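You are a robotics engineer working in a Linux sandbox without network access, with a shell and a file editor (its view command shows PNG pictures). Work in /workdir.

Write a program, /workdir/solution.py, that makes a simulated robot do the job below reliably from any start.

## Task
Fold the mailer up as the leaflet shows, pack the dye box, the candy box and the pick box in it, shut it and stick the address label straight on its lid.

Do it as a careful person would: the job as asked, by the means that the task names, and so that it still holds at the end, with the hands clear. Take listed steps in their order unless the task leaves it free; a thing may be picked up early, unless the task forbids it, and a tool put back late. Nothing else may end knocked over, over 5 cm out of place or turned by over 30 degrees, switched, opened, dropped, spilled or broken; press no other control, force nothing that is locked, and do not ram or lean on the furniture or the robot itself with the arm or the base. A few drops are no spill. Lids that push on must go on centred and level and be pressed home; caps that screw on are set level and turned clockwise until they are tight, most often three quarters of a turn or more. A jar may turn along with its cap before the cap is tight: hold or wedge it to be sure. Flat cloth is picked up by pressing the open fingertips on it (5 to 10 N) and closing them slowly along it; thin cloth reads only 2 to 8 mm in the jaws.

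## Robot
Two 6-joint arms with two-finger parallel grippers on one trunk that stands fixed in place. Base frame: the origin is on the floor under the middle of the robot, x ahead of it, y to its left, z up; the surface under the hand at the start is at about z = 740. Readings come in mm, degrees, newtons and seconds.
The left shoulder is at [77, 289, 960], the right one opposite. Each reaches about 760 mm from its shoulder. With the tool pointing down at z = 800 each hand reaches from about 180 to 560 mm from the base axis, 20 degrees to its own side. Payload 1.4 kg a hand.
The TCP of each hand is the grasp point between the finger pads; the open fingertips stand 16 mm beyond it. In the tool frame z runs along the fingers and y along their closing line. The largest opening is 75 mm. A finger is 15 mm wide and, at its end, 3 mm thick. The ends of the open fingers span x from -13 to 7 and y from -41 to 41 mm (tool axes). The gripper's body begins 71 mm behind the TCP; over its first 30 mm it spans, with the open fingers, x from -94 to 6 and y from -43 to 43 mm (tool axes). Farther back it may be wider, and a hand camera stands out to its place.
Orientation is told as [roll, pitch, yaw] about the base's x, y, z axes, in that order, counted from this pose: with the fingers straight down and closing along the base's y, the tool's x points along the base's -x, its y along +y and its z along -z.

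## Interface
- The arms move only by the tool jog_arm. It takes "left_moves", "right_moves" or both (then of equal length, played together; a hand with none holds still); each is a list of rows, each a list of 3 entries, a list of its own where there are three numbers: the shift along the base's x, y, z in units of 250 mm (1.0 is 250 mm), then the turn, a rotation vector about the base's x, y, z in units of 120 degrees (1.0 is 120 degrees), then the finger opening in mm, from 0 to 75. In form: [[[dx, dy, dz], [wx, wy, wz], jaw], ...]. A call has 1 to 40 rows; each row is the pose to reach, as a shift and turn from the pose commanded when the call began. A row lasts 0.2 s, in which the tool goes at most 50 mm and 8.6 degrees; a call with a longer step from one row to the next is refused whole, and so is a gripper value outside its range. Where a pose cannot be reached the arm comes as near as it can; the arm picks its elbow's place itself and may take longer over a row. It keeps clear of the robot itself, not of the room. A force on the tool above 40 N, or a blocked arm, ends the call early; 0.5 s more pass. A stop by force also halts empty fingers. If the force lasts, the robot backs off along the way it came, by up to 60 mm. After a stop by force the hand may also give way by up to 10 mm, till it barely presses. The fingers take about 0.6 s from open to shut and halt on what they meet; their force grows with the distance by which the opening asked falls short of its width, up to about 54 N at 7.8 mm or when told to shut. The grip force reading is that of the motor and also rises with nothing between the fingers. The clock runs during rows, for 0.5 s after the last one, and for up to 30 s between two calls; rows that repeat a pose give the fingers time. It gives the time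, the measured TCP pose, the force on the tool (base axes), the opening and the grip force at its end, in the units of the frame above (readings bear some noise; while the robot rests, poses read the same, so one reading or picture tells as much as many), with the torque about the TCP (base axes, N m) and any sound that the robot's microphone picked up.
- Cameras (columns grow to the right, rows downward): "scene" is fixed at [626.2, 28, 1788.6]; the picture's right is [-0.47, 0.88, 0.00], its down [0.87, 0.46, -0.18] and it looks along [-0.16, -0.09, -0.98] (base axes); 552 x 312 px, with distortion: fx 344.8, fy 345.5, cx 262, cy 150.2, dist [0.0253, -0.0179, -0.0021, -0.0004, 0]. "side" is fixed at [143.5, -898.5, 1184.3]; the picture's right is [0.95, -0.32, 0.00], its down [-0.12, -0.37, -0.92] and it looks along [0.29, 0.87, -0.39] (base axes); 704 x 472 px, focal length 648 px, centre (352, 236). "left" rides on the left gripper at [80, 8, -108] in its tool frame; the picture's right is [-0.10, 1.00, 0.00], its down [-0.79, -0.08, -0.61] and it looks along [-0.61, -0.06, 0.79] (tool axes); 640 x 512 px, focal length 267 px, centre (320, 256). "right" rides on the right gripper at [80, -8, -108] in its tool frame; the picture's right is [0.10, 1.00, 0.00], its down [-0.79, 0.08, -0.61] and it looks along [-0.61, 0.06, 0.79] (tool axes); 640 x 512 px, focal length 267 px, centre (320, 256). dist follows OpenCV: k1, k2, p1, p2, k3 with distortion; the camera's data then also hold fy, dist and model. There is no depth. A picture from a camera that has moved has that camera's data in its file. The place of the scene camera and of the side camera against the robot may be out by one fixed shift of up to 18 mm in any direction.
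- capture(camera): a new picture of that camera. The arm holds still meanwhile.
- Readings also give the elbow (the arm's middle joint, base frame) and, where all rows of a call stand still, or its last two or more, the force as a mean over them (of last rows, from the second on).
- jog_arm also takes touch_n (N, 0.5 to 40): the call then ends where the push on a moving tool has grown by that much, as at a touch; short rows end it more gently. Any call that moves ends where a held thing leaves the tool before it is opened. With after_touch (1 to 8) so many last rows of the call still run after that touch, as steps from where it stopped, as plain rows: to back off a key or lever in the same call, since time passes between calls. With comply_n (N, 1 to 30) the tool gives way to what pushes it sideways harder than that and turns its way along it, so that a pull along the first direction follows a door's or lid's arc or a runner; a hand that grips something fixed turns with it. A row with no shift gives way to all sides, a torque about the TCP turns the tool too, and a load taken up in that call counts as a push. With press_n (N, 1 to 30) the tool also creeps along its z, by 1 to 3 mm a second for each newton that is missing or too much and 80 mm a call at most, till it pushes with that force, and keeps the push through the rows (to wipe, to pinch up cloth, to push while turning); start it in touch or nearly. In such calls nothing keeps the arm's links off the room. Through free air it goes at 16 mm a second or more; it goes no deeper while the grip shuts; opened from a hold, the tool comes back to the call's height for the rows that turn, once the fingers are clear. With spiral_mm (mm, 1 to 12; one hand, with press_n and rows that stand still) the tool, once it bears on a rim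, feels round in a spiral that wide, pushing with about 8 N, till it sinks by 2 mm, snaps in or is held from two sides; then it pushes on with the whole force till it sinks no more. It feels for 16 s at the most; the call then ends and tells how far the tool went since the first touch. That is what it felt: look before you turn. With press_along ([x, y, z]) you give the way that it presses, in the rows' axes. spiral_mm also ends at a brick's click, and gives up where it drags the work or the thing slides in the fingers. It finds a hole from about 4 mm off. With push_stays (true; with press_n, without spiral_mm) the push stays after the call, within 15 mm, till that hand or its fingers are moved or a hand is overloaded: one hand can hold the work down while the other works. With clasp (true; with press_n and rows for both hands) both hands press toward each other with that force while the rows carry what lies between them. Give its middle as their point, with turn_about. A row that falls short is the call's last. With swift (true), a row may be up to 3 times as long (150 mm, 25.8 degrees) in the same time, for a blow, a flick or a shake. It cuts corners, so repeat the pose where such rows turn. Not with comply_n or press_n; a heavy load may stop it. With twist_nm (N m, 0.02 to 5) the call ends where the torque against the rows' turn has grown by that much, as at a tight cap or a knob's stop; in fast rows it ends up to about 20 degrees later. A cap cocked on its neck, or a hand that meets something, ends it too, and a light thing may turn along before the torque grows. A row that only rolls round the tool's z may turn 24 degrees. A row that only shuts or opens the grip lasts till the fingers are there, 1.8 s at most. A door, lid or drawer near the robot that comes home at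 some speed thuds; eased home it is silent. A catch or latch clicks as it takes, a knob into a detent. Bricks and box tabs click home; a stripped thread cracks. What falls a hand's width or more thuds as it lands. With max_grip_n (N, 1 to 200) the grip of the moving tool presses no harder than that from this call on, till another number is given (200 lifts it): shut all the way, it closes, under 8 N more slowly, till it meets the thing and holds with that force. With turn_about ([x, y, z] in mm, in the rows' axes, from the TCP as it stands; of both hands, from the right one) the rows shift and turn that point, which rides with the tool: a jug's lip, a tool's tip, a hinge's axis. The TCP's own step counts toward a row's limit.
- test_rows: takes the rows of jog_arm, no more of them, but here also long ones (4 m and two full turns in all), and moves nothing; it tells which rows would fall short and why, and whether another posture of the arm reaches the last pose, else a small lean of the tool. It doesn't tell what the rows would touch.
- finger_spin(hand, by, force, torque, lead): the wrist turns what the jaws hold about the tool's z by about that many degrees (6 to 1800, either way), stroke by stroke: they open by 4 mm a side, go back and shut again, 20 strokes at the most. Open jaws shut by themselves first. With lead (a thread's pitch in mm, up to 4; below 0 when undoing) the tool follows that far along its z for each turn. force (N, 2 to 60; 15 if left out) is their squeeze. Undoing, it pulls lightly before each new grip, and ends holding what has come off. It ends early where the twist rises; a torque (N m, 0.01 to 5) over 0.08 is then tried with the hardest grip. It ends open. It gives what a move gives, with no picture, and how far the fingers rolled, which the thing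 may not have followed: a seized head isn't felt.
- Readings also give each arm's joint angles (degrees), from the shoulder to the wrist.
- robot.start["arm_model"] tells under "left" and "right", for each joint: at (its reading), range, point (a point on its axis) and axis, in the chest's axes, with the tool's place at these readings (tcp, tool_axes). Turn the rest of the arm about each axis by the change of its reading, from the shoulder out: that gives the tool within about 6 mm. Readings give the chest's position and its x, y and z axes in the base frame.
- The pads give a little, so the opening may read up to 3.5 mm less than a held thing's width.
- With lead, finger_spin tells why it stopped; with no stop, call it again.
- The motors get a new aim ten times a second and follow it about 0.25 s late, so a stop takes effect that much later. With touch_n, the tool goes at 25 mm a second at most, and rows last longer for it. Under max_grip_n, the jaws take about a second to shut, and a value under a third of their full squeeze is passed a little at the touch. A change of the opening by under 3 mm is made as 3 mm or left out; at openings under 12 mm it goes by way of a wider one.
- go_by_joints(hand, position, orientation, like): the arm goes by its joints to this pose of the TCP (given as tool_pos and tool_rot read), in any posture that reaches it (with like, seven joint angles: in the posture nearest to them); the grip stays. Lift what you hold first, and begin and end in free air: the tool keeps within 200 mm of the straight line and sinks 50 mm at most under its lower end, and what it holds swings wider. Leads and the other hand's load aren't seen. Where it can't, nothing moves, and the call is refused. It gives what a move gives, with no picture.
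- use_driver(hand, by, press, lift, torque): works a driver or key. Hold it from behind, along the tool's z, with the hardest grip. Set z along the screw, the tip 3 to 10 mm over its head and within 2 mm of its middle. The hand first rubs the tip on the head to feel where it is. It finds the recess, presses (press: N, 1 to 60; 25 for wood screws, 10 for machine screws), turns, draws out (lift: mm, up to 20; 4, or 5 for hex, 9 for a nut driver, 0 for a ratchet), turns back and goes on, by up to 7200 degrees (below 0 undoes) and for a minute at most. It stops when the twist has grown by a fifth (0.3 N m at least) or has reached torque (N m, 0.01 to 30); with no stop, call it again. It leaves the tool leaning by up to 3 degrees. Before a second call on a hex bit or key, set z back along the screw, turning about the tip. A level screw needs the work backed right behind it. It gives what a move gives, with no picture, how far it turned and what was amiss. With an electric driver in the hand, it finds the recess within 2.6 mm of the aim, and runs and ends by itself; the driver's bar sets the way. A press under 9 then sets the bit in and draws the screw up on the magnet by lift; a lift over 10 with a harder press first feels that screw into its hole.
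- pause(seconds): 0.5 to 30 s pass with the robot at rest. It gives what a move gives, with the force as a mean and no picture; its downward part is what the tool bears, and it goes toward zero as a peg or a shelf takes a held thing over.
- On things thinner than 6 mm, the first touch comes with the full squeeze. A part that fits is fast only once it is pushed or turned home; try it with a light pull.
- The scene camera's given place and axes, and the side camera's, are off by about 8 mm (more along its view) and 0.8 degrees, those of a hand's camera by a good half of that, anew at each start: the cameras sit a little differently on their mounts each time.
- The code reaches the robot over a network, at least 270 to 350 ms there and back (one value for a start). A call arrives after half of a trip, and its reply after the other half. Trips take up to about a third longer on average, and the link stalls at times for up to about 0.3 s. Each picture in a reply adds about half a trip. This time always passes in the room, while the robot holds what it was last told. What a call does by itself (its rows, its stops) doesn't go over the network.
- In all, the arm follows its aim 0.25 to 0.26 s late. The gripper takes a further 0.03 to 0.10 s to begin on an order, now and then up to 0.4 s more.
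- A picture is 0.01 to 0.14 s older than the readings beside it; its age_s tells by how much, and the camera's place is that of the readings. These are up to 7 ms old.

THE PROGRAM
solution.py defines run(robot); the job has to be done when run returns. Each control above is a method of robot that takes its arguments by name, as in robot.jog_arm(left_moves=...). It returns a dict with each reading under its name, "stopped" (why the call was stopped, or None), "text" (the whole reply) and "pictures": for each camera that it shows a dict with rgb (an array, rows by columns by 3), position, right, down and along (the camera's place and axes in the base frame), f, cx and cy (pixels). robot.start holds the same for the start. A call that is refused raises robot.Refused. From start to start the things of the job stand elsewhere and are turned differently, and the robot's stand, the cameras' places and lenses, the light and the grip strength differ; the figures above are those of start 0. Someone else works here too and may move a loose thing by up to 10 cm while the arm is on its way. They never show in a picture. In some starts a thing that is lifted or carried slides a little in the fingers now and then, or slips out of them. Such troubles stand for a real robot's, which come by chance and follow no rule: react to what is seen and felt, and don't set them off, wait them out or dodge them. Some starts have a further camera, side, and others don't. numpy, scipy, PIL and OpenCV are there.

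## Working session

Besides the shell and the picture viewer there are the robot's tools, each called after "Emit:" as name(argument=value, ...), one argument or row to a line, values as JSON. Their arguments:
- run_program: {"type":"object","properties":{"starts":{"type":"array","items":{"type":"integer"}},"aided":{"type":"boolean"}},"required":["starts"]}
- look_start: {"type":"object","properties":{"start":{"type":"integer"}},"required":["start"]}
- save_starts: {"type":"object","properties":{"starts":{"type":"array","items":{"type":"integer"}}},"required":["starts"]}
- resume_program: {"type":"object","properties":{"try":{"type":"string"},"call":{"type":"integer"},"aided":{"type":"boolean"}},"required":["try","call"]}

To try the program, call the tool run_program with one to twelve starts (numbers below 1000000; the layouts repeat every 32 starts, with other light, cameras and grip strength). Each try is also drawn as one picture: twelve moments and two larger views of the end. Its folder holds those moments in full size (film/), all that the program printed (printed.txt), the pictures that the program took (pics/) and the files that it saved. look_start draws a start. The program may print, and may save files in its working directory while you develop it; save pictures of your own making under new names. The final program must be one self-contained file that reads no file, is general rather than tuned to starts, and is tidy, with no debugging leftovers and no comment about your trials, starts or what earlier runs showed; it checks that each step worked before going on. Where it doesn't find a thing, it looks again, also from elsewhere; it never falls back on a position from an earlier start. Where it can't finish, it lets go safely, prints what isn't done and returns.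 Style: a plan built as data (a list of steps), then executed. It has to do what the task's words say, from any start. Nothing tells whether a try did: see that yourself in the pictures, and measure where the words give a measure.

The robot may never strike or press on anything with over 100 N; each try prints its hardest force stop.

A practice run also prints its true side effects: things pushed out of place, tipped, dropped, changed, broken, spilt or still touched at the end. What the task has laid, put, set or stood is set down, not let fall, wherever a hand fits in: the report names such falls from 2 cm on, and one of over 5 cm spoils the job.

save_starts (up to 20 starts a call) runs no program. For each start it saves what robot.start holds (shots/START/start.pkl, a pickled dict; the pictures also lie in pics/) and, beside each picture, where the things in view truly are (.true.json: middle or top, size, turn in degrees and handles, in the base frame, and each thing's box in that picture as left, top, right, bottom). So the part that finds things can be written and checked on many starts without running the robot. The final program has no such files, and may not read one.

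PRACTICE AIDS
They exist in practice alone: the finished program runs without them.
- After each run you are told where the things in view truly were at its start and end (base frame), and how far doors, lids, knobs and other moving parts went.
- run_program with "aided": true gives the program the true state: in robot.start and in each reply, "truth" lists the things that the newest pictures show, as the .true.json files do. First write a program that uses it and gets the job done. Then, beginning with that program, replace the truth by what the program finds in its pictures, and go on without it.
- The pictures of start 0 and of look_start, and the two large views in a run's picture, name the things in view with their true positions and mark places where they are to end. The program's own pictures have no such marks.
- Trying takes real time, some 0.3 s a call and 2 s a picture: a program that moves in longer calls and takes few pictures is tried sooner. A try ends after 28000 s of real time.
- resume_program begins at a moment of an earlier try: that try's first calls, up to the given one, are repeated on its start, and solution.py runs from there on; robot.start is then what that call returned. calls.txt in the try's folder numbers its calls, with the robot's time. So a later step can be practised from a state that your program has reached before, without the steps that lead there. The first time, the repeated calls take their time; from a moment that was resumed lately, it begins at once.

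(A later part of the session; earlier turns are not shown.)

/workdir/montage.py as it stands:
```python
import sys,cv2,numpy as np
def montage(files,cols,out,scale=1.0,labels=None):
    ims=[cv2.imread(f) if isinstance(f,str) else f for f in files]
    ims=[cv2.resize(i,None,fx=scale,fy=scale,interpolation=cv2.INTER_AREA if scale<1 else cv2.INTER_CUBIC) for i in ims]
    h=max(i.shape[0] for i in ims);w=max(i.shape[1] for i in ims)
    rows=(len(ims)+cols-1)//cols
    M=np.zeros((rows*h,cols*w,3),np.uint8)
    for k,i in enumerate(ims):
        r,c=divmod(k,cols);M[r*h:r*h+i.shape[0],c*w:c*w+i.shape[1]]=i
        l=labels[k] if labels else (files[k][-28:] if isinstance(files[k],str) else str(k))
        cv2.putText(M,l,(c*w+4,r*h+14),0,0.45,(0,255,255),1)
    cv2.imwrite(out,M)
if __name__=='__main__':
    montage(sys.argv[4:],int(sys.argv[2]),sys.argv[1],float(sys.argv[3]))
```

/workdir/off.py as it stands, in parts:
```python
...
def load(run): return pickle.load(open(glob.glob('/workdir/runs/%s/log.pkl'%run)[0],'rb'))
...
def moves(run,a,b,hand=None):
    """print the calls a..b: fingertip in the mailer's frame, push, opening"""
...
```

```bash
cd /workdir; cat src/h_fold.py src/i_fold.py src/z_plan.py
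```

```text
# ---------------------------------------------------------------- folding: poses

@dataclass
class Leaf:
    """A panel that lies flat, as a hand takes it."""
    crease: str
    hinge: tuple
    out: tuple          # from the hinge to the free edge
    length: float
    turn: np.ndarray    # the hand's, with a finger on each side of the panel
    gap: float          # how far behind the hinge the one finger stands
    squeeze: float
    press: float
    shove: float = 3.6  # the arm's push toward the hinge

    def folded(self, angle):
        return rotation(np.cross((*self.out, 0), (0, 0, 1)) * angle)

    def astride(self, angle, jaw, behind, height=2.8, press=0, grip=None):
        """One finger on the card behind the hinge, and the hand turned up about it by an angle."""
        out = vec(*self.out, 0)
        push = -out * self.shove * press / self.press * (angle > 0) - (0, 0, press)
        finger = -int(np.sign(out @ self.turn[:, 0]))
        return Spot(vec(*self.hinge, height) - out * behind, self.folded(angle) @ self.turn, jaw, push, finger, grip).raised()

    def pinched(self, angle, radius, jaw=0):
        """The fingers on both faces of the panel as it stands at an angle."""
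        tip = vec(*self.hinge, HALF) + self.folded(angle) @ (*self.out, 0) * radius
        return Spot(tip, self.folded(angle - 90) @ self.turn, jaw)

    def strokes(self):
        return [self.astride(angle, 75, self.gap) for angle in (0, 44)]


def back_ear(hand, sign=1, flip=0, lean=25):
    name = hand.name if sign > 0 else hand.other.name
    return Leaf(f"{name} back ear", (100 * sign, 92), (sign, 0), 53.5, rx(lean) @ rz(flip), 9, 5.5, 18)


def inner_wall(hand):
    return Leaf(f"{hand.name} inner wall", (180.1, 0), (1, 0), 67.2, rx(10), 4.5, 7, 18)


def front_wall(u=50, lean=10):
    return Leaf("front wall", (u, -59), (0, -1), 69.5, ry(lean) @ rz(90), 2, 11, 14, 9)


BACK_WALL_UP = 83
ON_BASE = Spot((70, 0, 2), ry(12), 20).pressing(12)
ON_SIDE = Spot((150, 10, 2), ry(10), 20).pressing(10)
ON_WALL = Spot((100, -15, 48), rx(25))
ON_FRONT = Spot((68, -59.5, 45), ry(30) @ rz(90))


def ear_push(angle, radius=40, force=0):
    """Shut fingers against the outer face of a back ear."""
    normal = polar(angle + 90)
    u, z = vec(100, HALF + 2) + radius * polar(angle) - 3 * normal
    return Spot((u, 92, z), rx(20) @ ry(np.interp(angle, (60, 150), (25, 8))), push=(force * normal[0], 0, force * normal[1]))


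def front_ear_hold(angle, jaw=0, yaw=None):
    """The fingers from above on a front ear, once the front wall stands."""
    turn = rx(4) @ rz((angle if yaw is None else yaw) - 90)
    return Spot(vec(100, -59, HALF) + rx(4) @ (*(34 * polar(angle)), 42), turn, jaw)


def back_ear_hold(wall, lean, ear=90, jaw=0):
    """The fingers on a standing back ear, with the back wall at an angle."""
    tip = vec(0, 59, HALF) + rx(wall) @ (100 + 37 * polar(ear)[0], 26, 37 * polar(ear)[1])
    return Spot(tip, rx(wall) @ ry(90 - ear) @ rx(lean), jaw).backed(-8)


def at_side(u, z, lean, jaw, back, finger=-1, push=(0, 0, 0)):
    return Spot((u, -20, z), rx(back) @ ry(lean), jaw, push, finger)


def on_roll(outer, inner, radius, lean, jaw, force=0, back=27):
    """The inner finger against the inner wall, with the outer wall at one angle and the inner one folded on by another."""
    normal = polar(outer + inner - 90)
    top = vec(103.3, HALF) + 70 * polar(outer) + 6.8 * polar(outer + max(inner / 4, min(90, inner - 42)))
    u, z = top + radius * polar(outer + inner) + HALF * normal
    return at_side(u, z, lean, jaw, back, push=(-force * normal[0], 0, -force * normal[1]))


ROLL_START = [at_side(265, 80, 30, 0, 10), at_side(268, 25, 42, 0, 10), at_side(265, 5, 42, 0, 10)]
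ROLL_UP = [at_side(232, 5, 42, 0, 10), on_roll(12, 20, 45, 42, 0, back=10), on_roll(30, 30, 40, 42, 0, 3, 14),
           on_roll(60, 36, 30, 42, 30, 5, 22), on_roll(86, 42, 24, 42, 60, 6)]
ROLL_IN = [on_roll(90, 65, 27, 38, 56, 8), on_roll(90, 95, 32, 30, 48, 8), on_roll(90, 120, 38, 16, 45, 7),
           on_roll(90, 145, 46, 4, 37, 6)]
ROLL_HOME = [at_side(82, 24, -3, 25, 27, push=(3, 0, 0)), at_side(90, 28, -2, 15, 24, push=(2, 0, 0)),
             at_side(100, 32, 0, 0, 22, 0)]


def raising_grips(job, count):
    """The hands take turns at the back ears to raise the back wall: each grip's hand, first and last angle, and lean."""
    angles = np.linspace(0, BACK_WALL_UP, count + 1)
    return [(job.rig.hands[(count - 1 - i) % 2], first, last, 37 - last) for i, (first, last) in enumerate(zip(angles, angles[1:]))]


def done_by(hand, spots, hold=None):
    return [(hand, spot) for spot in spots] + ([(hand.other, hold)] if hold else [])


def side_work(job):
    hand = job.rig.right
    spots = back_ear(hand, lean=30).strokes() + inner_wall(hand).strokes() + [ear_push(35, 62), ear_push(158), ON_BASE]
    return done_by(hand, spots) + done_by(hand.other, spots)


def front_stroke_work(hand):
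    return done_by(hand, [front_wall().astride(0, 0, 3), front_wall().astride(40, 75, 3)], ON_SIDE)


def front_wall_work(hand):
    return done_by(hand, [front_wall(20, 35).pinched(angle, 34) for angle in (66, 100, 148)])


def raising_work(job, count):
    return [(hand, back_ear_hold(wall, lean)) for hand, *walls, lean in raising_grips(job, count) for wall in walls]


def ear_work(job):
    spots = [front_ear_hold(angle) for angle in (14, 90, 158)] + [ON_SIDE]
    return done_by(job.rig.left, spots) + done_by(job.rig.right, spots) + raising_work(job, 4)


def roll_work(hand):
    hold = ON_WALL if hand.side > 0 else back_ear_hold(BACK_WALL_UP, 37 - BACK_WALL_UP)
    return done_by(hand, ROLL_START + ROLL_UP + ROLL_IN + ROLL_HOME, hold)


# ---------------------------------------------------------------- folding: skills

def stroke(hand, leaf, angle, top, tilt):
    """Creases a panel upward: one finger holds the card down behind the hinge, the other turns the free edge up."""
    flat, span = angle < 6, leaf.length * polar(angle)[0]
    behind = leaf.gap if flat else min(9, 75 - span)
    wide, tilt, grip = min(75, span + behind + 7), tilt if flat else 1.5, leaf.length - 15 if flat else 0
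    astride = leaf.astride(-tilt, wide, behind if flat else wide - span - 7, 9)
    hand.travel(astride.shifted(z=70))
    hand.go(astride.shifted(z=12))
    miss = hand.miss(astride)

    def landed(jaw, height, grip=None):
        spot = leaf.astride(-tilt, jaw, behind, height, leaf.press, grip).shifted(*miss)
        return spot.centred() if flat else spot

    if not flat:
        hand.go(landed(wide, 9).pressing(0), speed=30, rest=1)
    height = 1.8 + hand.settle(landed(wide, 1.8))
    closed = landed(span + behind, height, grip)
    if leaf.shove > 5:
        closed.push = closed.push - leaf.shove * vec(*leaf.out, 0)
    hand.go(closed, rest=8, max_grip_n=leaf.squeeze * (1.6 if angle > 30 or angle > 18 and leaf.shove > 5 else 1))
    caught = angle > 22 or hand.opening > span - 8
    if caught:
        spots = [leaf.astride(turned, hand.opening, behind, height, leaf.press, grip) for turned in np.r_[np.linspace(-tilt, 5, 8), 12:top:7, top]]
        hand.go(*[replace(spot, push=spots[-1].push) for spot in spots] if leaf.shove > 5 else spots, spin=25, rest=1)
    if not caught or flat or not 1 < hand.opening < 0.6 * leaf.length:
        turned, jaw = top if caught else -tilt, hand.opening
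        eased = leaf.astride(turned, jaw, behind, height + 1, 0, grip)
        hand.go(eased, eased, leaf.astride(turned, min(75, jaw + 12), behind, height + 2), rest=2, max_grip_n=leaf.squeeze)
        hand.go(leaf.astride(0.6 * turned, 75, behind, 35), leaf.astride(0, 75, behind, 90), max_grip_n=200)
        return
    hand.go(leaf.astride(0, 3, HALF, height + 1, 8, 0), rest=4, max_grip_n=200)
    hand.go(*[leaf.astride(turned, 3, HALF, height + 1 + turned / 30, 0.6 * leaf.press, 0) for turned in np.linspace(0, 25, 9)],
            spin=20, rest=3)
    hand.go(*[leaf.astride(turned, 3, HALF, height + 2, 2, 0) for turned in np.linspace(25, -10, 5)])
    hand.go(leaf.astride(-10, 24, 10, height + 5), rest=3)
    hand.go(leaf.astride(-5, 24, -5, height + 90))


def look_at_leaf(job, hand, leaf):
    """Measures a panel's crease from above and in front, however the mailer is turned."""
    target = job.mailer.to_base(hand.mirror @ vec(*leaf.hinge, 0))
    spot = OVER_FRONT.shifted(-50, 64) if leaf.crease == "front wall" else ABOVE.shifted(-100, -92)
    job.look(hand, spot, {leaf.crease: (-2, 100)}, Frame(*target[:2]))
    return job.angle(leaf.crease)


def raise_leaf(job, hand, leaf, goal, top=44):
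    """Strokes a panel up till it stays at an angle."""
    for tilt in (2.2, 3.4, 1.2, 4.6, 2.8, 0.4, 5.4, 1.8, 4.0, 2.4):
        if look_at_leaf(job, hand, leaf) >= goal:
            return
        try:
            stroke(hand, leaf, job.angle(leaf.crease), top, tilt)
        except Trouble as trouble:
            print(f"While stroking the {leaf.crease}: {trouble}")
            hand.leave(75, 80)
    raise Trouble(f"the {leaf.crease} does not come up")


def take_leaf(job, hand, leaf, radius, angle):
    """Pinches a panel that stands up, with the fingers at an angle near its own."""
    around = leaf.pinched(angle, radius, 40 if angle > 55 else 30)
    hand.travel(around.backed(55), rest=1)
    hand.go(around, speed=80, rest=1)
    try:
        hand.pinch(leaf.pinched(angle, radius))
    except Trouble:
        hand.leave(30)
        raise


def best_handle(job, way):
    """The hand and the back ear by which the blank gets farthest along a way, and how far that is."""
    def progress(choice):
        hand, leaf = choice
        angle = job.angle(leaf.crease)
        hold = leaf.pinched(max(angle, 50), 30)
        start = hand.leeway([hold, hold.backed(55)] + (leaf.strokes() if angle < 42 else []))
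        leeways = np.array([start] + [hand.leeway([hold], place) for place in way])
        count = int(np.argmax(np.append(leeways, -1) < 4)) - 1
        return count * (1 if angle < 42 else 2) + min(leeways[:count + 1].min(initial=60), 15) / 20, count

    choices = [(hand, back_ear(hand, sign, flip, lean)) for hand in job.rig.hands
               for sign in (1, -1) for lean in (25, -25, 12, -12, 0, 32, -32) for flip in (0, 180)]
    best = max(choices, key=progress)
    return *best, progress(best)[1]


def bring_blank(job, spots, slack=6):
    """Slides the blank, by a back ear, to a place for the work at these spots."""
    demand = mailer_demand(job, spots)
    goal = best_station(job, demand, job.mailer)
    for _ in range(8):
        if demand.cost(job.mailer) < demand.cost(goal) + slack:
            return
        way = route(job, goal)
        hand, leaf, count = best_handle(job, way)
        if count < 1:
            raise Trouble("no ear of the blank is within reach")
        rest(hand.other)
        if look_at_leaf(job, hand, leaf) < 42:
            raise_leaf(job, hand, leaf, 45)
            continue
        angle = job.angle(leaf.crease) + 3
        take_leaf(job, hand, leaf, 30, angle)
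        carry(job, hand, leaf.pinched(angle, 30), way[:count])
        hand.leave(22, 60)
        look_at_leaf(job, hand, leaf)
        slack = max(slack, 25)
    raise Trouble("the blank does not come to its place")


@contextmanager
def held_down(hand, spot):
    """The hand presses the card on the table meanwhile."""
    hand.travel(spot.pressing(0).shifted(z=90))
    hand.go(spot.pressing(0).shifted(z=14), rest=1)
    hand.settle(spot)
    yield
    hand.go(spot.pressing(0).shifted(z=90))
    rest(hand)


def lay_out(job):
    """Clears the boxes out of the way and brings the blank to where both hands can work on it."""
    work = side_work(job) + front_stroke_work(job.rig.right)
    park_boxes(job, work_area(job, work))
    bring_blank(job, work)


def fold_back_ear(job, hand):
    leaf = back_ear(hand)
    if hand.leeway(leaf.strokes()) < 8:
        leaf = back_ear(hand, lean=31)
    rest(hand.other)
    raise_leaf(job, hand, leaf, 44)
    if job.angle(leaf.crease) > 82:
        return
    with held_down(hand.other, ON_BASE):
        for _ in range(3):
            if look_at_leaf(job, hand, leaf) > 82:
                break
            hand.go(ear_push(35, 62).shifted(z=70), ear_push(35, 62))
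            hand.go(*[ear_push(angle, force=max(0, angle - 70) / 13) for angle in np.linspace(50, 158, 9)], speed=50, rest=8)
            hand.go(*[ear_push(angle) for angle in (130, 100, 75)], ear_push(65, 70), ear_push(70, 120), speed=90)
    if look_at_leaf(job, hand, leaf) < 78:
        raise Trouble(f"the {leaf.crease} does not stay up")


def crease_inner_wall(job, hand):
    """Lifts the inner wall's edge a little, so that a finger gets under it later."""
    rest(hand.other)
    raise_leaf(job, hand, inner_wall(hand), 10)


def fold_front_wall(job):
    """Strokes the front wall up, then bends it well beyond upright so that it stays standing."""
    def cost(hand):
        demand = mailer_demand(job, front_wall_work(hand))
        return demand.cost(best_station(job, demand, job.mailer)) + mailer_demand(job, front_stroke_work(hand)).cost(job.mailer)

    hand = min(job.rig.hands[::-1], key=cost)
    rest(hand.other)
    if job.angle("front wall") < 48:
        if min(each.leeway([spot]) for each, spot in front_stroke_work(hand)) < 0:
            bring_blank(job, front_stroke_work(hand))
            rest(hand.other)
        look_at_leaf(job, hand, front_wall())
        rest(hand)
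        with held_down(hand.other, ON_SIDE):
            raise_leaf(job, hand, front_wall(), 48, top=40)
    leaf = front_wall(20, 35)
    for _ in range(3):
        angle = look_at_leaf(job, hand, leaf)
        if angle > 80:
            return
        angle = max(angle, min(angle + 9, 80))
        take_leaf(job, hand, leaf, 34, angle)
        carry(job, hand, leaf.pinched(angle, 34), way_to_station(job, front_wall_work(hand)))
        hand.swing([leaf.pinched(turned, 34) for turned in np.linspace(angle, 148, 9)], 14, rest=6, push_stays=True)
        job.rig.call("pause", seconds=30)
        hand.swing([leaf.pinched(turned, 34) for turned in np.linspace(148, 85, 6)], 8)
        job.mailer.angles[leaf.crease] = 85
        hand.nudge((0, 0, 12), speed=50, rest=1)
        hand.anchor()
        carry(job, hand, leaf.pinched(85, 34), way_to_station(job, ear_work(job)))
        hand.leave()
    raise Trouble("the front wall does not stay up")


def fold_front_ear(job, hand):
    crease = f"{hand.name} front ear"
    spans = {"front wall": (70, 100), crease: (-35, 110)}
    rest(hand)
    with held_down(hand.other, ON_SIDE):
        for _ in range(4):
            job.look(hand, OVER_FRONT, spans)
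            angle = job.angle(crease)
            if angle > 80:
                return
            start = max(angle, 14)
            around = front_ear_hold(angle, 56, start)
            hand.go(around.shifted(z=80), around, rest=1)
            hand.go(front_ear_hold(start, 10), speed=20)
            hand.pinch(front_ear_hold(start))
            hand.go(*[front_ear_hold(turned) for turned in np.linspace(start, 158, 12)], rest=10)
            hand.go(*[front_ear_hold(turned) for turned in np.linspace(158, 87, 6)])
            hand.grip(24)
            hand.go(front_ear_hold(87, 24).shifted(z=80))
            job.mailer.angles[crease] = 87
    raise Trouble(f"the {crease} does not stay folded")


def raise_back_wall(job):
    """Swings the back wall up by its ears. The left hand keeps it up."""
    count = 2 if min(hand.leeway([spot]) for hand, spot in raising_work(job, 2)) > 3 else 4
    rest(job.rig.left)
    rest(job.rig.right)
    for hand, first, last, lean in raising_grips(job, count):
        crease = f"{hand.name} back ear"
        job.look(hand, ABOVE.shifted(20, -first, first / 2), {"back wall": (first - 15, first + 10), crease: (65, 105)})
        first, ear = job.angle("back wall"), job.angle(crease)
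        around = back_ear_hold(first, lean, ear, 30)
        hand.travel(around.backed(80))
        hand.go(around.backed(40))
        hand.go(around, speed=80, rest=1)
        hand.pinch(back_ear_hold(first, lean, ear))
        if hand.other.opening < 10 and first > 10:
            hand.other.leave(distance=70)
            rest(hand.other)
        walls = np.linspace(first, last, 8)
        hand.swing([back_ear_hold(wall, lean, np.interp(wall - first, (0, 20), (ear, 90))) for wall in walls],
                   8 if last < 50 else 14, rest=5, push_stays=True)
        job.mailer.angles.update({"back wall": last, crease: 90})
    job.look(job.rig.right, BEFORE, {"back wall": (60, 100)})
    if job.angle("back wall") < 78:
        raise Trouble("the back wall does not come up")


def slide_by_ear(job):
    """The left hand, which holds the back wall up, slides the mailer to where the right wall can be rolled."""
    hand, way = job.rig.left, way_to_station(job, roll_work(job.rig.right))
    if way:
        rest(hand.other)
        hold = hand.spot()
        spots = [replace(hold, tip=hand.mirror @ job.mailer.to_local(place.to_base(hand.mirror @ hold.tip)),
                         turn=hand.mirror @ job.mailer.axes.T @ place.axes @ hand.mirror @ hold.turn) for place in way]
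        hand.swing([hold] + spots, 6, rest=2, push_stays=True)
        job.mailer.put(way[-1])


def roll_wall(job, hand):
    """Rolls a side wall over the two ears and presses it home. The other hand holds the mailer."""
    name = hand.name
    job.look(hand, BEFORE.shifted(70), {f"{name} inner wall": (0, 40)})
    hand.travel(ROLL_START[0])
    hand.go(ROLL_START[1])
    hand.go(ROLL_START[-1], speed=60, rest=2)
    hand.go(*ROLL_UP, speed=50, rest=1)
    heard = hand.go(*ROLL_IN, speed=30, rest=1)
    for spot in ROLL_HOME[:-1]:
        heard += hand.go(spot, speed=20, rest=2)
    heard += hand.go(ROLL_HOME[-1], speed=20, rest=6, max_grip_n=12)
    for _ in range(3):
        if "click" not in heard:
            heard += hand.grip(0, rest=6, press_n=24, press_along=DOWN, push_stays=True)
    job.mailer.angles.update({f"{name} outer wall": 90, f"{name} wall top": 85, f"{name} inner wall": 95})
    job.mailer.angles.update({"front wall": 90, "back wall": 90, f"{name} back ear": 90, f"{name} front ear": 90})
    hand.grip(30, max_grip_n=200)
    hand.anchor()
    hand.go(ON_WALL.opened(30).shifted(z=60), speed=80)
    if "click" not in heard:
        raise Trouble(f"the {name} wall did not click home")


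def take_wall(hand, spot, back):
    """Takes hold of a standing wall from above."""
    hand.travel(spot.opened(34).backed(back))
    hand.go(spot.opened(34).backed(42), rest=1)
    hand.go(spot.opened(34), speed=80, rest=1)
    hand.pinch(spot)
    hand.go(spot.pressing(8), rest=1)


def release_wall(hand):
    hand.grip(30)
    hand.nudge(-60 * hand.aim[1][:, 2], speed=100)
    rest(hand)


def fold_right_wall(job):
    slide_by_ear(job)
    roll_wall(job, job.rig.right)


def fold_left_wall(job):
    left, right = job.rig.hands
    job.look(right, BEFORE)
    take_wall(right, ON_WALL, 85)
    if left.opening < 10:
        left.grip(20)
        left.anchor()
        left.nudge((0, 0, 70), speed=60)
    rest(left)
    carry(job, right, ON_WALL, way_to_station(job, roll_work(left)))
    right.go(ON_WALL.pressing(8), rest=1)
    roll_wall(job, left)
    rest(left)
    carry(job, right, ON_WALL, way_to_station(job, closing_work(job)))
    release_wall(right)


# ---------------------------------------------------------------- the plan

PLAN = [
    ("look round", survey, ()),
    ("lay the blank out", lay_out, ()),
    ("fold the right back ear", fold_back_ear, ("right",)),
    ("crease the right inner wall", crease_inner_wall, ("right",)),
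    ("fold the left back ear", fold_back_ear, ("left",)),
    ("crease the left inner wall", crease_inner_wall, ("left",)),
    ("fold the front wall", fold_front_wall, ()),
    ("fold the right front ear", fold_front_ear, ("right",)),
    ("fold the left front ear", fold_front_ear, ("left",)),
    ("raise the back wall", raise_back_wall, ()),
    ("roll the right wall", fold_right_wall, ()),
    ("roll the left wall", fold_left_wall, ()),
    ("pack the pick box", pack_box, ("pick box",)),
    ("pack the candy box", pack_box, ("candy box",)),
    ("pack the dye box", pack_box, ("dye box",)),
    ("fold the right wing", fold_wing, ("right",)),
    ("fold the left wing", fold_wing, ("left",)),
    ("fold the tuck flap", fold_flap, ()),
    ("shut the lid", shut_lid, ()),
    ("take the label", take_label, ()),
    ("stick the label on", stick_label, ()),
    ("press the label down", press_label, ()),
]


def let_go(job):
    """Opens the fingers a little and takes both hands up, clear of the work."""
    for hand in job.rig.hands:
        for _ in range(3):
            try:
                hand.aim = hand.reading()
                hand.nudge((0, 0, 4), speed=20, max_grip_n=200)
                hand.leave(min(75, hand.opening + 16), np.clip(180 - hand.spot().tip[2], 1, 70))
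                rest(hand)
                break
            except Trouble as trouble:
                print(f"While letting go: {trouble}")


def perform(job, title, action, arguments, attempts=3):
    """Does one step of the plan, and begins it anew if it goes wrong. Tells whether it is done."""
    for _ in range(attempts):
        try:
            action(job, *[getattr(job.rig, argument, argument) for argument in arguments])
            return True
        except Trouble as trouble:
            print(f"Could not {title}: {trouble}")
            let_go(job)
    return False


def run(robot):
    job = Job(robot)
    for index, step in enumerate(PLAN):
        if not perform(job, *step):
            print("Not done:", ", ".join(title for title, _, _ in PLAN[index:]))
            return
```

```bash
cd /workdir; cat src/j_pack.py src/k_shut.py src/l_label.py; cat off.py; cat ed.py build.py
```

```text
# ---------------------------------------------------------------- the boxes

PACKING_LEANS = (15, 22, 30)


def box_grip(name, lean, flip=0):
    """The open fingers round a box, in the box's frame."""
    return Spot((0, 0, 5), rz(flip) @ ry(lean) @ rz(90), BOXES[name][1] + 20).raised()


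def box_demand(job, hand, name, grip, avoid):
    outline, card = dense([rectangle(*BOXES[name])], 30), job.mailer.surface()
    standing = card[card[:, 2] > TABLE + 30]
    return Demand(job, done_by(hand, [grip, grip.shifted(z=70)]), outline, outline * 1.3, avoid, standing if len(standing) else None)


def others(job, name):
    return [box_outline(other, place) for other, place in job.boxes.items() if other != name]


def nearest_hand(job, place):
    return job.rig.left if place.y > 0 else job.rig.right


def look_for_box(job, hand, name):
    """Finds a box anew from close by, or else from farther up."""
    last = job.boxes[name]
    for distance, radius in ((230, 130), (340, 260)):
        view = job.picture_of(hand, last, 0, distance)
        view.hide(job.mailer.polygons() if job.angle("back wall") > 45 else [], 2)
        place = find_box([view], name, Chart.around(last, radius, 2.5))
        if place:
            job.boxes[name] = place
            if place.distance(last) < 60:
                return
            return look_for_box(job, hand, name)
    raise Trouble(f"the {name} is not to be found")


def move_box(job, hand, name, grip, goal, floor=0):
    """Picks a box up and sets it down on the table, or on something so high in the mailer. Tells whether it came along."""
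    width, shut, over = BOXES[name][1], replace(grip, grip=0), 95 if floor else 28
    with hand.working_in(job.boxes[name]):
        hand.travel(grip.shifted(z=80))
        hand.go(grip.shifted(z=26), rest=1)
        hand.go(grip, speed=40, rest=1)
        hand.go(shut, rest=6, max_grip_n=18)
        if abs(hand.opening - width + 1) < 5:
            hand.go(shut.shifted(z=over), speed=80)
    held = abs(hand.opening - width + 1) < 5
    with hand.working_in(goal):
        if held and floor:
            hand.travel(shut.shifted(z=over), 150)
        for spot, speed in ((shut.shifted(z=over), 150), (shut.shifted(z=floor + 8), 80), (shut.shifted(z=floor).pressing(2), 20)):
            if held:
                hand.go(spot, speed=speed, rest=1)
                held = hand.opening > width - 6
    job.boxes[name] = Frame(*hand.true_pose()[0][:2], goal.yaw)
    hand.grip(width + 8, max_grip_n=200)
    hand.nudge((0, 0, max(100 - floor, 40)), speed=100)
    return held


def rake(job, hand, name):
    """Draws a far box toward the shoulder with the fingertips."""
    frame = facing(hand, job.boxes[name])
    behind = frame.to_local(box_outline(name, job.boxes[name]))[:, 1].max() + 16
    pull = np.clip(math.hypot(frame.x - 60, frame.y - 300 * hand.side) - 450, 50, 130) + 16
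    spots = [Spot((0, behind, 4), rx(lean), 36).raised() for lean in range(10, 46, 3)]
    spot = next((spot for spot in spots if hand.leeway([spot, spot.shifted(z=40)], frame) > 2), spots[-1])
    with hand.working_in(frame):
        hand.travel(spot.shifted(v=-60, z=100))
        hand.go(spot.shifted(z=40), rest=1)
        hand.go(spot, speed=40, rest=1)
        hand.go(spot.shifted(v=-pull), speed=40, rest=1)
        hand.go(spot.shifted(v=14 - pull), spot.shifted(v=14 - pull, z=80), speed=80)
    job.boxes[name] = Frame(*frame.to_base((0, 16 - pull, 0))[:2], job.boxes[name].yaw)


def packing_demands(job, hand, name):
    """What each grip asks by which a box can go straight into the mailer."""
    near = job.table.clear_of(others(job, name))
    return {(lean, flip): box_demand(job, hand, name, box_grip(name, lean, flip), near) for lean in PACKING_LEANS for flip in (0, 180)}


def best_parking(job, hand, name, area):
    """A grip on a box and a place for it outside an area, from where it can be packed; None if it is too far to take."""
    here, near, outside = job.boxes[name], job.table.clear_of(others(job, name)), job.table.clear_of(area)
    grips = [box_grip(name, lean, flip) for lean in range(-40, 41, 10) for flip in (0, 180)]
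    takes = sorted(((demand.cost(here) + 20 * (1 - grip.turn[2, 2]), grip, demand) for grip in grips
                    for demand in [box_demand(job, hand, name, grip, near)] if demand.margins(here)[0] > 2), key=lambda take: take[0])
    if not takes:
        return None
    packing, outline, options = packing_demands(job, hand, name), dense([rectangle(*BOXES[name])], 30), []
    for x, y in corners(np.arange(job.table.front + 35, 700, 15), hand.side * np.arange(60, 520, 15)):
        crossing = job.table.room(np.linspace((here.x, here.y), (x, y), 12)).min()
        for place in [Frame(x, y, yaw) for yaw in range(0, 180, 30) if crossing > 25 and outside(vec((x, y))) > 15]:
            points = place.to_base(outline)
            spare = min(outside(points).min() + 10, near(points).min() - 8, job.table.room(points).min(), job.table.inset(points).min())
            if spare > 5:
                cost = min(demand.cost(place) for (lean, _), demand in packing.items() if lean != PACKING_LEANS[1])
                options.append((cost + max(0, 30 - spare) ** 2 / 8 + max(0, 60 - crossing) ** 2 / 20 + place.distance(here) / 40, place))
    if not options:
        raise Trouble(f"there is no room for the {name}")
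    options = sorted(options, key=lambda option: option[0])[:80]
    return min(((cost + taking + demand.cost(turned), grip, turned) for cost, place in options for taking, grip, demand in takes[:8]
                for turned in (place, Frame(place.x, place.y, place.yaw + 180))), key=lambda choice: choice[0])[1:]


def park_box(job, name, area):
    """Sees to it that a box lies outside an area and ready to be packed. Returns the hand that reaches it."""
    hand, outside, parked = nearest_hand(job, job.boxes[name]), job.table.clear_of(area), False
    rest(hand.other)
    for _ in range(8):
        look_for_box(job, hand, name)
        place = job.boxes[name]
        ready = max(demand.margins(place).min() for demand in packing_demands(job, hand, name).values()) > 1.5
        if parked or ready and outside(dense([box_outline(name, place)])).min() > 0:
            return hand
        choice = best_parking(job, hand, name, area)
        if choice:
            parked = move_box(job, hand, name, *choice)
        else:
            rake(job, hand, name)
    raise Trouble(f"the {name} cannot be set aside")


def work_area(job, spots):
    """Polygons that cover the blank's way to its place for the work at these spots, and the low hands in all the later work."""
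    free, rig = job.table.clear_of([]), job.rig
    standing = job.mailer.changed(**{"front wall": 90, "back wall": 90})
    stages = [(spots, None), (front_wall_work(rig.right), None), (ear_work(job), None), (roll_work(rig.right), standing),
              (roll_work(rig.left), standing.changed(**{"right outer wall": 90}))]
    area, place = [], job.mailer
    for work, mailer in stages:
        demand = mailer_demand(job, work, mailer, free)
        place = best_station(job, demand, place)
        way = [job.mailer] + route(job, place) if work is spots else [place]
        area += [polygon for each in way for polygon in (mailer or job.mailer).changed((each.x, each.y, each.yaw)).polygons()]
        area += [place.to_base(rectangle(24, 24) + point) for point in demand.low]
    return area


def park_boxes(job, area):
    def distance(name):
        place = job.boxes[name]
        return math.hypot(place.x - 60, abs(place.y) - 300)

    for name in sorted(job.boxes, key=distance):
        park_box(job, name, area)
    for hand in job.rig.hands:
        rest(hand)


def pack_box(job, name):
    """Sets a box down in the middle of the mailer, on those already there."""
    for _ in range(4):
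        hand = nearest_hand(job, job.boxes[name])
        rest(hand.other)
        job.look(hand, BEFORE)
        rest(hand)
        hand = park_box(job, name, [job.mailer.to_base(rectangle(300, 170))])
        demands = packing_demands(job, hand, name)
        lean, flip = min(demands, key=lambda grip: demands[grip].cost(job.boxes[name]) + grip[0] / 10)
        goal = Frame(*job.mailer.to_base((0, -2, 0))[:2], job.mailer.yaw - flip)
        packed = move_box(job, hand, name, box_grip(name, lean, flip), goal, 2 * HALF + BOX_HEIGHT * len(job.packed))
        rest(hand)
        if packed:
            job.packed.append(name)
            del job.boxes[name]
            return
    raise Trouble(f"the {name} does not get into the mailer")


def packing_work(job):
    grip = box_grip("dye box", PACKING_LEANS[0])
    return [(hand, grip.shifted(z=height)) for hand in job.rig.hands for height in (20, 90)]


# ---------------------------------------------------------------- shutting the lid

LID_HINGE = vec(0, 59, 71.6)
LID_LENGTH = 114.4


def wing_push(angle, lid=59.0, radius=40):
    """One finger behind the standing lid, the other against the back of a wing."""
    across = np.interp(angle, (0, 90, 150), (3.4, 2, HALF))
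    u, v = vec(92.5, lid) + radius * polar(-angle) + across * polar(90 - angle)
    jaw = max(0, lid + HALF + np.interp(angle, (100, 135), (12, 0)) - v)
    return Spot((u, v, 138), ry(68) @ rz(90), jaw, (-np.interp(angle, (0, 90, 160), (0, 5, 3)), 0, 0), -1)


def flap_hold(flap, lid, jaw=0):
    """The fingers on both faces of the tuck flap. Both angles count from upright, toward the robot."""
    return Spot(LID_HINGE + (45, 0, 0) + rx(lid) @ (0, 0, LID_LENGTH) + rx(flap) @ (0, 0, 36), rx(flap) @ ry(45) @ rz(90), jaw)


def flap_push(angle, lid, above=0):
    """One finger behind the lid, the other on top of the folded flap."""
    point = rx(angle) @ (0, HALF, 44)
    jaw = HALF + np.interp(angle, (60, 110), (8, 0)) - point[1]
    tip = LID_HINGE + (25, 0, 0) + rx(lid) @ (point + (0, 0, LID_LENGTH + above + 2.5))
    return Spot(tip, rx(lid) @ ry(25) @ rz(90), jaw, (0, 0, -np.interp(angle, (50, 100, 150), (0, 9, 7))), -1)


def tucking(lid, flap, back, radius, force=0, spare=0, above=0):
    """One finger on the lid so far from the flap's crease, the other on the flap, which they keep folded."""
    along = polar(lid + 90)
    crease = LID_HINGE[1:] + LID_LENGTH * along
    on_flap = crease + radius * polar(lid + flap + 90) + HALF * polar(lid + flap)
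    span = crease - back * along + (HALF + spare) * polar(lid) - on_flap
    turn = rx(math.degrees(math.atan2(span[1], span[0]))) @ ry(12 + 13 * max(0, 1 - lid / 40)) @ rz(90)
    return Spot((10, on_flap[0], on_flap[1] + above), turn, np.hypot(*span), (0, 0, -force), -1)


def on_lid(lid, v, force, back):
    return Spot((10, v, 74 + (59 - v) * math.tan(math.radians(90 - lid))), rx(back) @ ry(12) @ rz(90), 72, (0, 0, -force), 1)


def closing_work(job):
    left, right = job.rig.hands
    each = [ON_FRONT, wing_push(-12, radius=80), wing_push(-22), wing_push(158)]
    shutting = [flap_hold(0, 0).backed(60), flap_hold(78, -20), flap_push(60, 0, 25), tucking(0, 90, 0, 44, above=20),
                tucking(67, 112, 43, 36)]
    return packing_work(job) + done_by(left, each) + done_by(right, each + shutting) + labelling_work(job)


def lid_lean(job):
    return job.angle("lid") + job.angle("back wall") - 90


@contextmanager
def held_by_front(job, hand):
    """The hand holds the mailer by its front wall meanwhile."""
    rest(hand.other)
    job.look(hand, BEFORE, {"lid": (-15, 25)})
    take_wall(hand, ON_FRONT, 85)
    yield
    release_wall(hand)


def fold_wing(job, hand):
    crease = f"{hand.name} lid wing"
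    with held_by_front(job, hand.other):
        for _ in range(4):
            job.look(hand, BESIDE, {"lid": (-15, 25), crease: (-15, 110)})
            angle = job.angle(crease)
            if angle > 84:
                rest(hand)
                return
            lid = 59 - 66.4 * math.tan(math.radians(lid_lean(job)))
            start = wing_push(angle - 12, lid, 85)
            hand.travel(start)
            hand.go(wing_push(angle - 22, lid), speed=80, rest=1)
            hand.go(*[wing_push(turned, lid) for turned in np.linspace(angle - 10, 90, 8)], speed=40, rest=1)
            hand.go(*[wing_push(turned, lid) for turned in np.linspace(100, 160, 7)], speed=30, rest=8)
            hand.go(*[wing_push(turned, lid) for turned in np.linspace(160, 70, 7)], wing_push(60, lid, 70), speed=50, rest=1)
            hand.nudge((0, 0, 60), speed=120)
            job.mailer.angles[crease] = 88
        raise Trouble(f"the {crease} does not stay folded")


def fold_flap(job):
    hand = job.rig.right
    with held_by_front(job, hand.other):
        for _ in range(5):
            job.look(hand, BESIDE, {"lid": (-15, 25), "tuck flap": (-15, 110)})
            lid, flap = lid_lean(job), job.angle("tuck flap")
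            if flap > 78:
                rest(hand)
                return
            if flap < 45:
                around = flap_hold(lid + flap, lid, 44)
                hand.travel(around.backed(70))
                hand.go(around, speed=80, rest=1)
                hand.pinch(flap_hold(lid + flap, lid))
                hand.go(*[flap_hold(*angles) for angles in np.linspace((lid + flap, lid), (78, lid - 20), 8)], rest=8)
                hand.go(*[flap_hold(*angles) for angles in np.linspace((78, lid - 20), (52, 0), 4)])
                hand.grip(30)
                hand.go(flap_hold(52, 0, 30).backed(70))
                job.mailer.angles["tuck flap"] = 58
            else:
                hand.travel(flap_push(flap, lid, 50))
                hand.go(flap_push(flap, lid, 25))
                hand.go(*[flap_push(turned, lid) for turned in np.linspace(flap, 150, 10)], speed=30, rest=6)
                hand.go(*[flap_push(turned, lid) for turned in np.linspace(150, 70, 7)], flap_push(70, lid, 40), speed=60)
                job.mailer.angles["tuck flap"] = 84
        raise Trouble("the tuck flap does not stay folded")


def shut_lid(job):
    """Brings the lid down with its flap held folded, so that the flap goes in behind the front wall."""
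    hand = job.rig.right
    rest(hand.other)
    job.look(hand, BESIDE, {"lid": (-15, 60), "tuck flap": (60, 110)})
    first = lid_lean(job)
    hand.travel(tucking(first, 90, 0, 44, spare=10, above=50))
    hand.go(tucking(first, 90, 0, 44, spare=10, above=15))
    hand.go(tucking(first, 100, 10, 44, 3, 8), tucking(first, 108, 17, 44, 5, 4), tucking(first, 113, 20, 44, 5), speed=30, rest=2)
    hand.go(*[tucking(lid, 113, 20 + 0.35 * lid, 44 - 0.1 * lid, 5) for lid in np.linspace(first, 55, 7)], speed=40, rest=1)
    hand.go(*[tucking(lid, 112, 20 + 0.35 * lid, 44 - 0.12 * lid, 5) for lid in (61, 67)], speed=30, rest=1)
    hand.go(on_lid(68, -5, 5, 15), speed=30, rest=1)
    hand.go(on_lid(80, -10, 5, 5), on_lid(90, -12, 14, 0), speed=30, rest=3)
    hand.nudge((0, 0, 60), speed=120)
    job.mailer.angles.update({"lid": 90, "tuck flap": 90})
    job.look(hand, BESIDE, {"lid": (20, 95)})
    if job.angle("lid") < 85:
        raise Trouble("the lid does not stay shut")


# ---------------------------------------------------------------- the label

LID_TOP = 72
ON_LABEL = Spot((34, 12, LID_TOP), ry(25))


def label_hold(lean, jaw=0, peeled=0):
    """The fingers on both faces of the label's free corner, in the label's frame."""
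    tip = vec(16, 0, LABEL_HEIGHT) + ry(-peeled) @ (vec(18, -16, 0) + rx(lean) @ (0, 0, 15))
    return Spot(tip, ry(-peeled) @ rx(lean) @ rz(90), jaw)


def label_on_lid(above, jaw=0, back=0):
    """The same hold, with the label over the middle of the lid."""
    return Spot(vec(34, -20 - back, LID_TOP + above) + rx(68) @ (0, 0, 15), rx(68) @ rz(90), jaw)


def labelling_work(job):
    return done_by(job.rig.right, [label_on_lid(1), label_on_lid(60, back=40)], ON_LABEL)


def look_for_label(job, hand):
    """Finds the label on its feeder anew from close by, or else from farther up."""
    last = job.label
    for distance, radius in ((200, 130), (300, 260)):
        view = job.picture_of(hand, last, LABEL_HEIGHT, distance)
        place = find_label([view], Chart.around(last, radius, 2.0))
        if place:
            job.label = place
            return look_for_label(job, hand) if place.distance(last) > 50 else None
    raise Trouble("the label is not to be found")


def take_label(job):
    """Pinches the label's free corner and peels it off the feeder."""
    hand = job.rig.right
    rest(hand.other)
    look_for_label(job, hand)

    def spots(lean):
        around = label_hold(lean, 44)
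        return [around.shifted(v=-40, z=70), around.shifted(v=-35), around, label_hold(lean, peeled=20)]

    lean = max(range(40, 76, 5), key=lambda lean: min(hand.leeway(spots(lean), job.label), 8) - abs(lean - 55) / 10)
    with hand.working_in(job.label):
        hand.travel(spots(lean)[0])
        hand.go(spots(lean)[1], rest=1)
        hand.go(label_hold(lean, 44), speed=50, rest=2)
        hand.go(label_hold(lean), rest=6, max_grip_n=200)
        hand.go(label_hold(lean, peeled=10), label_hold(lean, peeled=20).shifted(z=4), speed=10, spin=10, rest=2)
        hand.go(label_hold(lean, peeled=20).shifted(z=25), label_hold(lean).shifted(v=-20, z=90), speed=30)


def stick_label(job):
    """Lays the label on the lid. The left hand holds it down while the right one draws out from under it."""
    left, right = job.rig.hands
    job.look(left, BEFORE.shifted(z=60))
    rest(left)
    right.travel(label_on_lid(100), 120)
    right.go(label_on_lid(55), speed=60, rest=3)
    right.go(label_on_lid(8), speed=20, rest=2)
    right.go(label_on_lid(1).pressing(2), speed=20, rest=4)
    with held_down(left, ON_LABEL.pressing(10)):
        right.go(label_on_lid(3, 10), rest=4)
        right.go(label_on_lid(13, 10, 25), speed=20, rest=2)
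        right.go(label_on_lid(60, 10, 40))
    rest(right)


def press_label(job):
    hand = job.rig.right
    job.look(hand, BEFORE.shifted(z=60))
    spots = [Spot((u, v, LID_TOP + 1), rx(10)) for v in (0, 32, -32) for u in (0, 32, -32)]
    hand.travel(spots[0].shifted(z=50))
    for spot in spots:
        hand.go(spot.shifted(z=14), speed=80)
        hand.go(spot.shifted(z=4), spot.pressing(9), speed=40, rest=3)
        hand.go(spot.shifted(z=14), speed=80)
    rest(hand)
"""offline helpers (development only)"""
import sys,pickle,glob,time
sys.path.insert(0,'/workdir')
import numpy as np,cv2,job,truths
from job import *
from montage import montage
np.set_printoptions(precision=1,suppress=True,linewidth=200)
class Fake:
    class Refused(Exception): pass
    def __init__(s,read): s.start=read
    def capture(s,camera): return {**s.p['read'],'pictures':{camera:{'rgb':rgb(s.p),**s.p['pic']}}}
def rgb(p): return cv2.imdecode(p['png'],1) if 'png' in p else p['pic']['rgb']
def load(run): return pickle.load(open(glob.glob('/workdir/runs/%s/log.pkl'%run)[0],'rb'))
def rig_of(L=None,m=None,cal=True):
    read=L['pics'][0]['read'] if L else pickle.load(open('/workdir/shots/28/start.pkl','rb'))
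    rig=Rig(Fake(read),m or Mailer())
    if L and 'cal' in L and cal:
        for h in rig.hands: h.calibration=Calibration(h.side,L['cal'][h.name]);h.wood=L.get('wood',{}).get(h.name)
    return rig
def view_of(rig,p):
    rig.robot.p=p;return rig.shoot(getattr(rig,p['cam'],None))
def true_blank(s):
    t=truths.truth(s%32)['mailer'];return Mailer(*t['centre'][:2],t['yaw'])
def drawn(view,polys,col=(0,255,255),im=None,s=1):
    if im is None:
        im=view.rgb[...,::-1].copy();im[view.open==0]//=2;im=cv2.resize(im,None,fx=s,fy=s,interpolation=cv2.INTER_CUBIC)
    for p in polys:
        o=view.outline(p)
        if len(o): cv2.polylines(im,[(((o+.5)*s-.5)*8).astype(np.int32)],True,col,1,cv2.LINE_AA,3)
    return im
def survey108(s):
    L=load('108_start%d'%s);L['cal'],b=pickle.load(open('/workdir/v/cal108.pkl','rb'))[s];b=Mailer(*b);rig=rig_of(L,b)
    return rig,b,[view_of(rig,p) for p in L['pics'] if p['cam']!='scene']
def state(run,i):
    j,i,n,T=pickle.load(open(glob.glob('/workdir/states/%s_%02d_*.pkl'%(run,i))[0],'rb'));j.rig.robot=Fake(j.rig.last);return j
def angles(p): return {t['name'][7:]:t['now'] for t in p['truth'] or [] if t['name'].startswith('mailer ') and 'now' in t}
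def moves(run,a,b,hand=None):
    """print the calls a..b: fingertip in the mailer's frame, push, opening"""
    L=load(run);rig=rig_of(L);ms=L['moves']
    for k,m in enumerate(ms):
        if a<=m['n']<=b:
            looks=[l for l in L['looks'] if L['pics'][l['pic']]['n']<m['n']]
            fr=looks[-1]['seen'] if looks else HOME;rig.last=m['read'];nxt=ms[min(k+1,len(ms)-1)];s=''
            for h in rig.hands:
                moved=k==0 or np.abs(vec(*m['read'][h.name+'_tool_pos'])-ms[k-1]['read'][h.name+'_tool_pos']).max()>.5 or abs(m['read'][h.name+'_opening']-ms[k-1]['read'][h.name+'_opening'])>.5
                if (hand is None and moved) or h.name==hand:
                    h.frame=fr;h.aim=nxt['aim'][h.name];sp=h.spot()
                    s+=' %s tip %s jaw %.1f push %s F %s'%(h.name[0],sp.tip.round(1),h.opening,h.push().round(),vec(*m['read'][h.name+'_contact_force']).round())
            print(m['n'],'%.0f'%m['read']['time'],[w for w in m['where'] if w.split(':')[0] not in('go','follow','send','call')][-1],s,m['read'].get('heard') or '',str(m['read']['stopped'] or '')[:40])
def show_looks(run,pics,out='v/a.png',cols=2,scale=.8):
    L=load(run);rig=rig_of(L);ims=[]
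    for i in pics:
        p=L['pics'][i];v=view_of(rig,p);ls=[l for l in L['looks'] if l['pic']==i]
        ims.append(drawn(v,(ls[0]['seen'] if ls else p['mailer']).polygons()) if p['cam'] in('left','right') else v.rgb[...,::-1].copy())
    montage(ims,cols,out,scale,['%d n%d %s'%(i,L['pics'][i]['n'],L['pics'][i]['cam']) for i in pics])
def looks(run):
    L=load(run)
    print(' | '.join('%d n%d %.2f '%(l['pic'],L['pics'][l['pic']]['n'],l['share'])+' '.join('%s %.0f/%.0f'%(''.join(w[0] for w in n.split()),l['seen'].angles[n],angles(L['pics'][l['pic']]).get(n,np.nan)) for n in l['spans']) for l in L['looks']))
def sub(f,a,b):
    f='/workdir/src/'+f;s=open(f).read();assert s.count(a)==1,(f,s.count(a),a);open(f,'w').write(s.replace(a,b,1))
def between(f,a,b,new):
    f='/workdir/src/'+f;s=open(f).read();i=s.index(a);k=s.index(b,i+1) if b else len(s);open(f,'w').write(s[:i]+new+s[k:])
import glob
open('/workdir/job.py','w').write(''.join(open(f).read() for f in sorted(glob.glob('/workdir/src/*.py'))))
```

View /workdir/start0/pics/000_side.png

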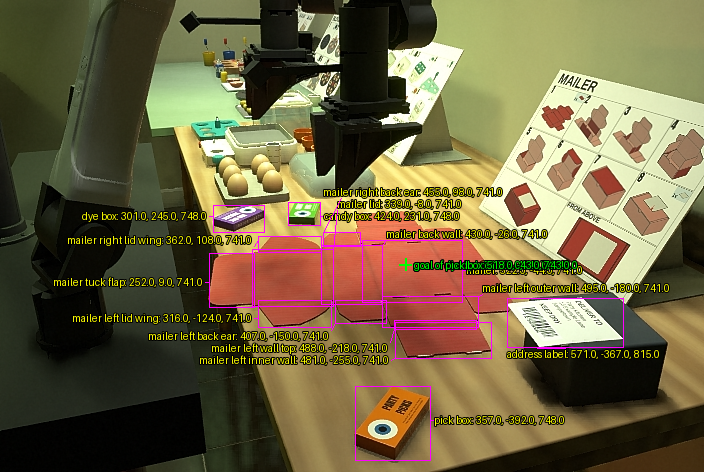

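```bash
cd /workdir; head -30 runs/113_start29/printed.txt; python3 -c "
from off import *
L=load('113_start29')
n0=[m['n'] for m in L['moves'] if any('stroke' in w for w in m['where'])][0]
moves('113_start29',n0,n0+10)
for m in L['moves']:
    if n0<=m['n']<=n0+8: print(m['n'],m['read']['right_tool_pos'],m['read']['right_joint angles'],m['aim']['right'][0], m['read']['right_elbow'])
print(L['moves'][-1]['read'].keys())
"; ls runs/113_start29 runs/113_start29/film; sed -n 1,3p runs/113_start29/calls.txt
```

```text
0 survey n51 t81 M 326,-41,-88 d-5,3,1 
margin right 21.943618012775715
 a-1 t2.2 3/j75 1/j75 2/j75 3/j75 2/j54 4/j66 2/j75 M 326,-39,-88 d-5,5,1
 a-0 t3.4 1/j75 3/j75 2/j75 2/j75 1/j56 2/j68 2/j75 M 328,-40,-88 d-3,4,1
 a-1 t1.2 2/j75 1/j75 3/j75 3/j75 2/j54 4/j66 1/j75 M 327,-39,-88 d-4,5,1
 a-0 t4.6 2/j75 3/j75 2/j75 3/j75 1/j54 4/j66 2/j75 M 327,-39,-88 d-4,5,1
 a-1 t2.8 3/j75 2/j75 3/j75 3/j75 1/j54 4/j66 2/j75 M 327,-40,-89 d-4,4,0
 a-0 t0.4 3/j75 3/j75 3/j75 2/j75 3/j54 3/j66 2/j75 M 327,-39,-88 d-4,5,1
 a-1 t5.4 3/j75 2/j75 2/j75 3/j75 1/j54 3/j66 3/j75 M 327,-39,-88 d-4,5,1
 a-0 t1.8 1/j75 4/j75 3/j75 2/j75 1/j54 4/j66 2/j75 M 327,-39,-88 d-4,5,1
 a-0 t4.0 3/j75 2/j75 4/j75 3/j75 2/j54 4/j66 2/j75 M 327,-39,-88 d-4,5,1
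 a-1 t2.4 1/j75 3/j75 3/j75 3/j75 2/j54 4/j66 2/j75 M 327,-39,-88 d-4,5,1
Could not fw: the front wall does not come up
   n 174 ['fw:12', 'raise_leaf:1472']
FAILED 1 n 185 RuntimeError('step') []
end M 327,-39,-88 d-4,2,1  real 389
57 98 travel:396  r tip [ 52.3 -98.8  77.9] jaw 74.9 push [-1.  2. -0.] F [0. 0. 2.]  
58 99 stroke:1422  r tip [ 51.4 -97.   39.6] jaw 74.9 push [-12.  19. -87.] F [0. 1. 1.]  
59 100 miss:436  r tip [ 49.9 -95.9  39.6] jaw 74.9 push [ -18.   30. -140.] F [0. 0. 2.]  
60 101 settle:443   
61 103 settle:443  r tip [ 49.2 -95.4  40.1] jaw 74.9 push [ -20.   31. -161.] F [ 0.  0. -1.]  
62 104 settle:443  r tip [ 48.5 -95.1  42.6] jaw 74.9 push [ -19.   31. -157.] F [-0. -0. -2.]  
63 105 settle:443  r tip [ 48.8 -95.   45.9] jaw 74.9 push [ -19.   31. -157.] F [-0.  1. -3.]  
64 108 stroke:1435  r tip [ 49.4 -71.7  53.7] jaw 54.1 push [ -16.   47. -153.] F [ 1.  2. -0.]  
65 110 stroke:1443  r tip [ 44.8 -81.9  56.4] jaw 66.0 push [ -20.   36. -150.] F [ 2.  2. -2.]  
66 111 stroke:1444  r tip [ 38.9 -82.5 128.1] jaw 74.9 push [ -16.   23. -110.] F [ 0.  0. -2.]  
67 113 travel:396  r tip [138.2  15.6 209.5] jaw 0.0 push [-16.  24. -90.] F [-4. -0. -2.]  
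57 [231.4, -83.8, 838.8] [55.1, 6.1, 0.0, 131.4, 30.4, 86.1, -39.7] [ 343.6 -187.1  929.3] [88.0, -261.0, 1222.1]
58 [232.6, -82.4, 800.2] [55.3, 12.3, 0.0, 135.3, 19.9, 86.9, -38.3] [235.  -81.7 839.6] [102.9, -237.1, 1217.9]
59 [233.6, -80.9, 800.3] [55.3, 12.3, 0.0, 135.3, 19.4, 86.9, -38.3] [234.6 -81.  780.9] [102.9, -237.1, 1217.9]
60 [233.6, -81.0, 800.3] [55.3, 12.3, 0.0, 135.3, 19.4, 86.9, -38.3] [234.5 -80.9 768.8] [102.9, -237.1, 1217.9]
61 [234.1, -80.3, 800.8] [55.3, 12.2, 0.0, 135.2, 19.5, 86.9, -38.3] [229.  -86.3 759.8] [102.9, -238.1, 1218.3]
62 [234.3, -79.6, 803.4] [55.3, 11.8, 0.0, 134.9, 20.0, 86.9, -38.3] [229.1 -86.3 762.8] [102.0, -239.1, 1217.8]
63 [234.5, -79.9, 806.8] [55.3, 11.2, 0.0, 134.7, 20.8, 86.9, -38.3] [229.1 -86.4 765.8] [100.9, -241.0, 1219.0]
64 [256.5, -79.9, 815.7] [54.7, 11.1, 0.0, 133.2, 20.5, 91.7, -39.9] [229.1 -86.4 768.8] [101.0, -242.0, 1218.9]
65 [247.0, -75.9, 818.0] [54.7, 10.4, 0.0, 132.7, 22.1, 88.5, -39.2] [252.9 -85.2 777.1] [99.0, -244.8, 1220.0]
dict_keys(['stopped', 'time', 'left_tool_pos', 'left_tool_rot', 'left_contact_force', 'left_ft_torque', 'left_opening', 'left_gripper_force', 'left_joint angles', 'left_elbow', 'right_tool_pos', 'right_tool_rot', 'right_contact_force', 'right_ft_torque', 'right_opening', 'right_gripper_force', 'right_joint angles', 'right_elbow', "right joints allow a turn about the tool's z of", 'chest position', 'chest axes'])
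runs/113_start29:
calls.txt
film
film.png
log.pkl
pics
printed.txt
solution.py

runs/113_start29/film:
00_0s.png
01_17s.png
02_41s.png
03_60s.png
04_88s.png
05_108s.png
06_135s.png
07_160s.png
08_199s.png
09_236s.png
10_285s.png
11_302s.png
1 2.0 s jog_arm
2 4.2 s jog_arm
3 4.5 s capture
```

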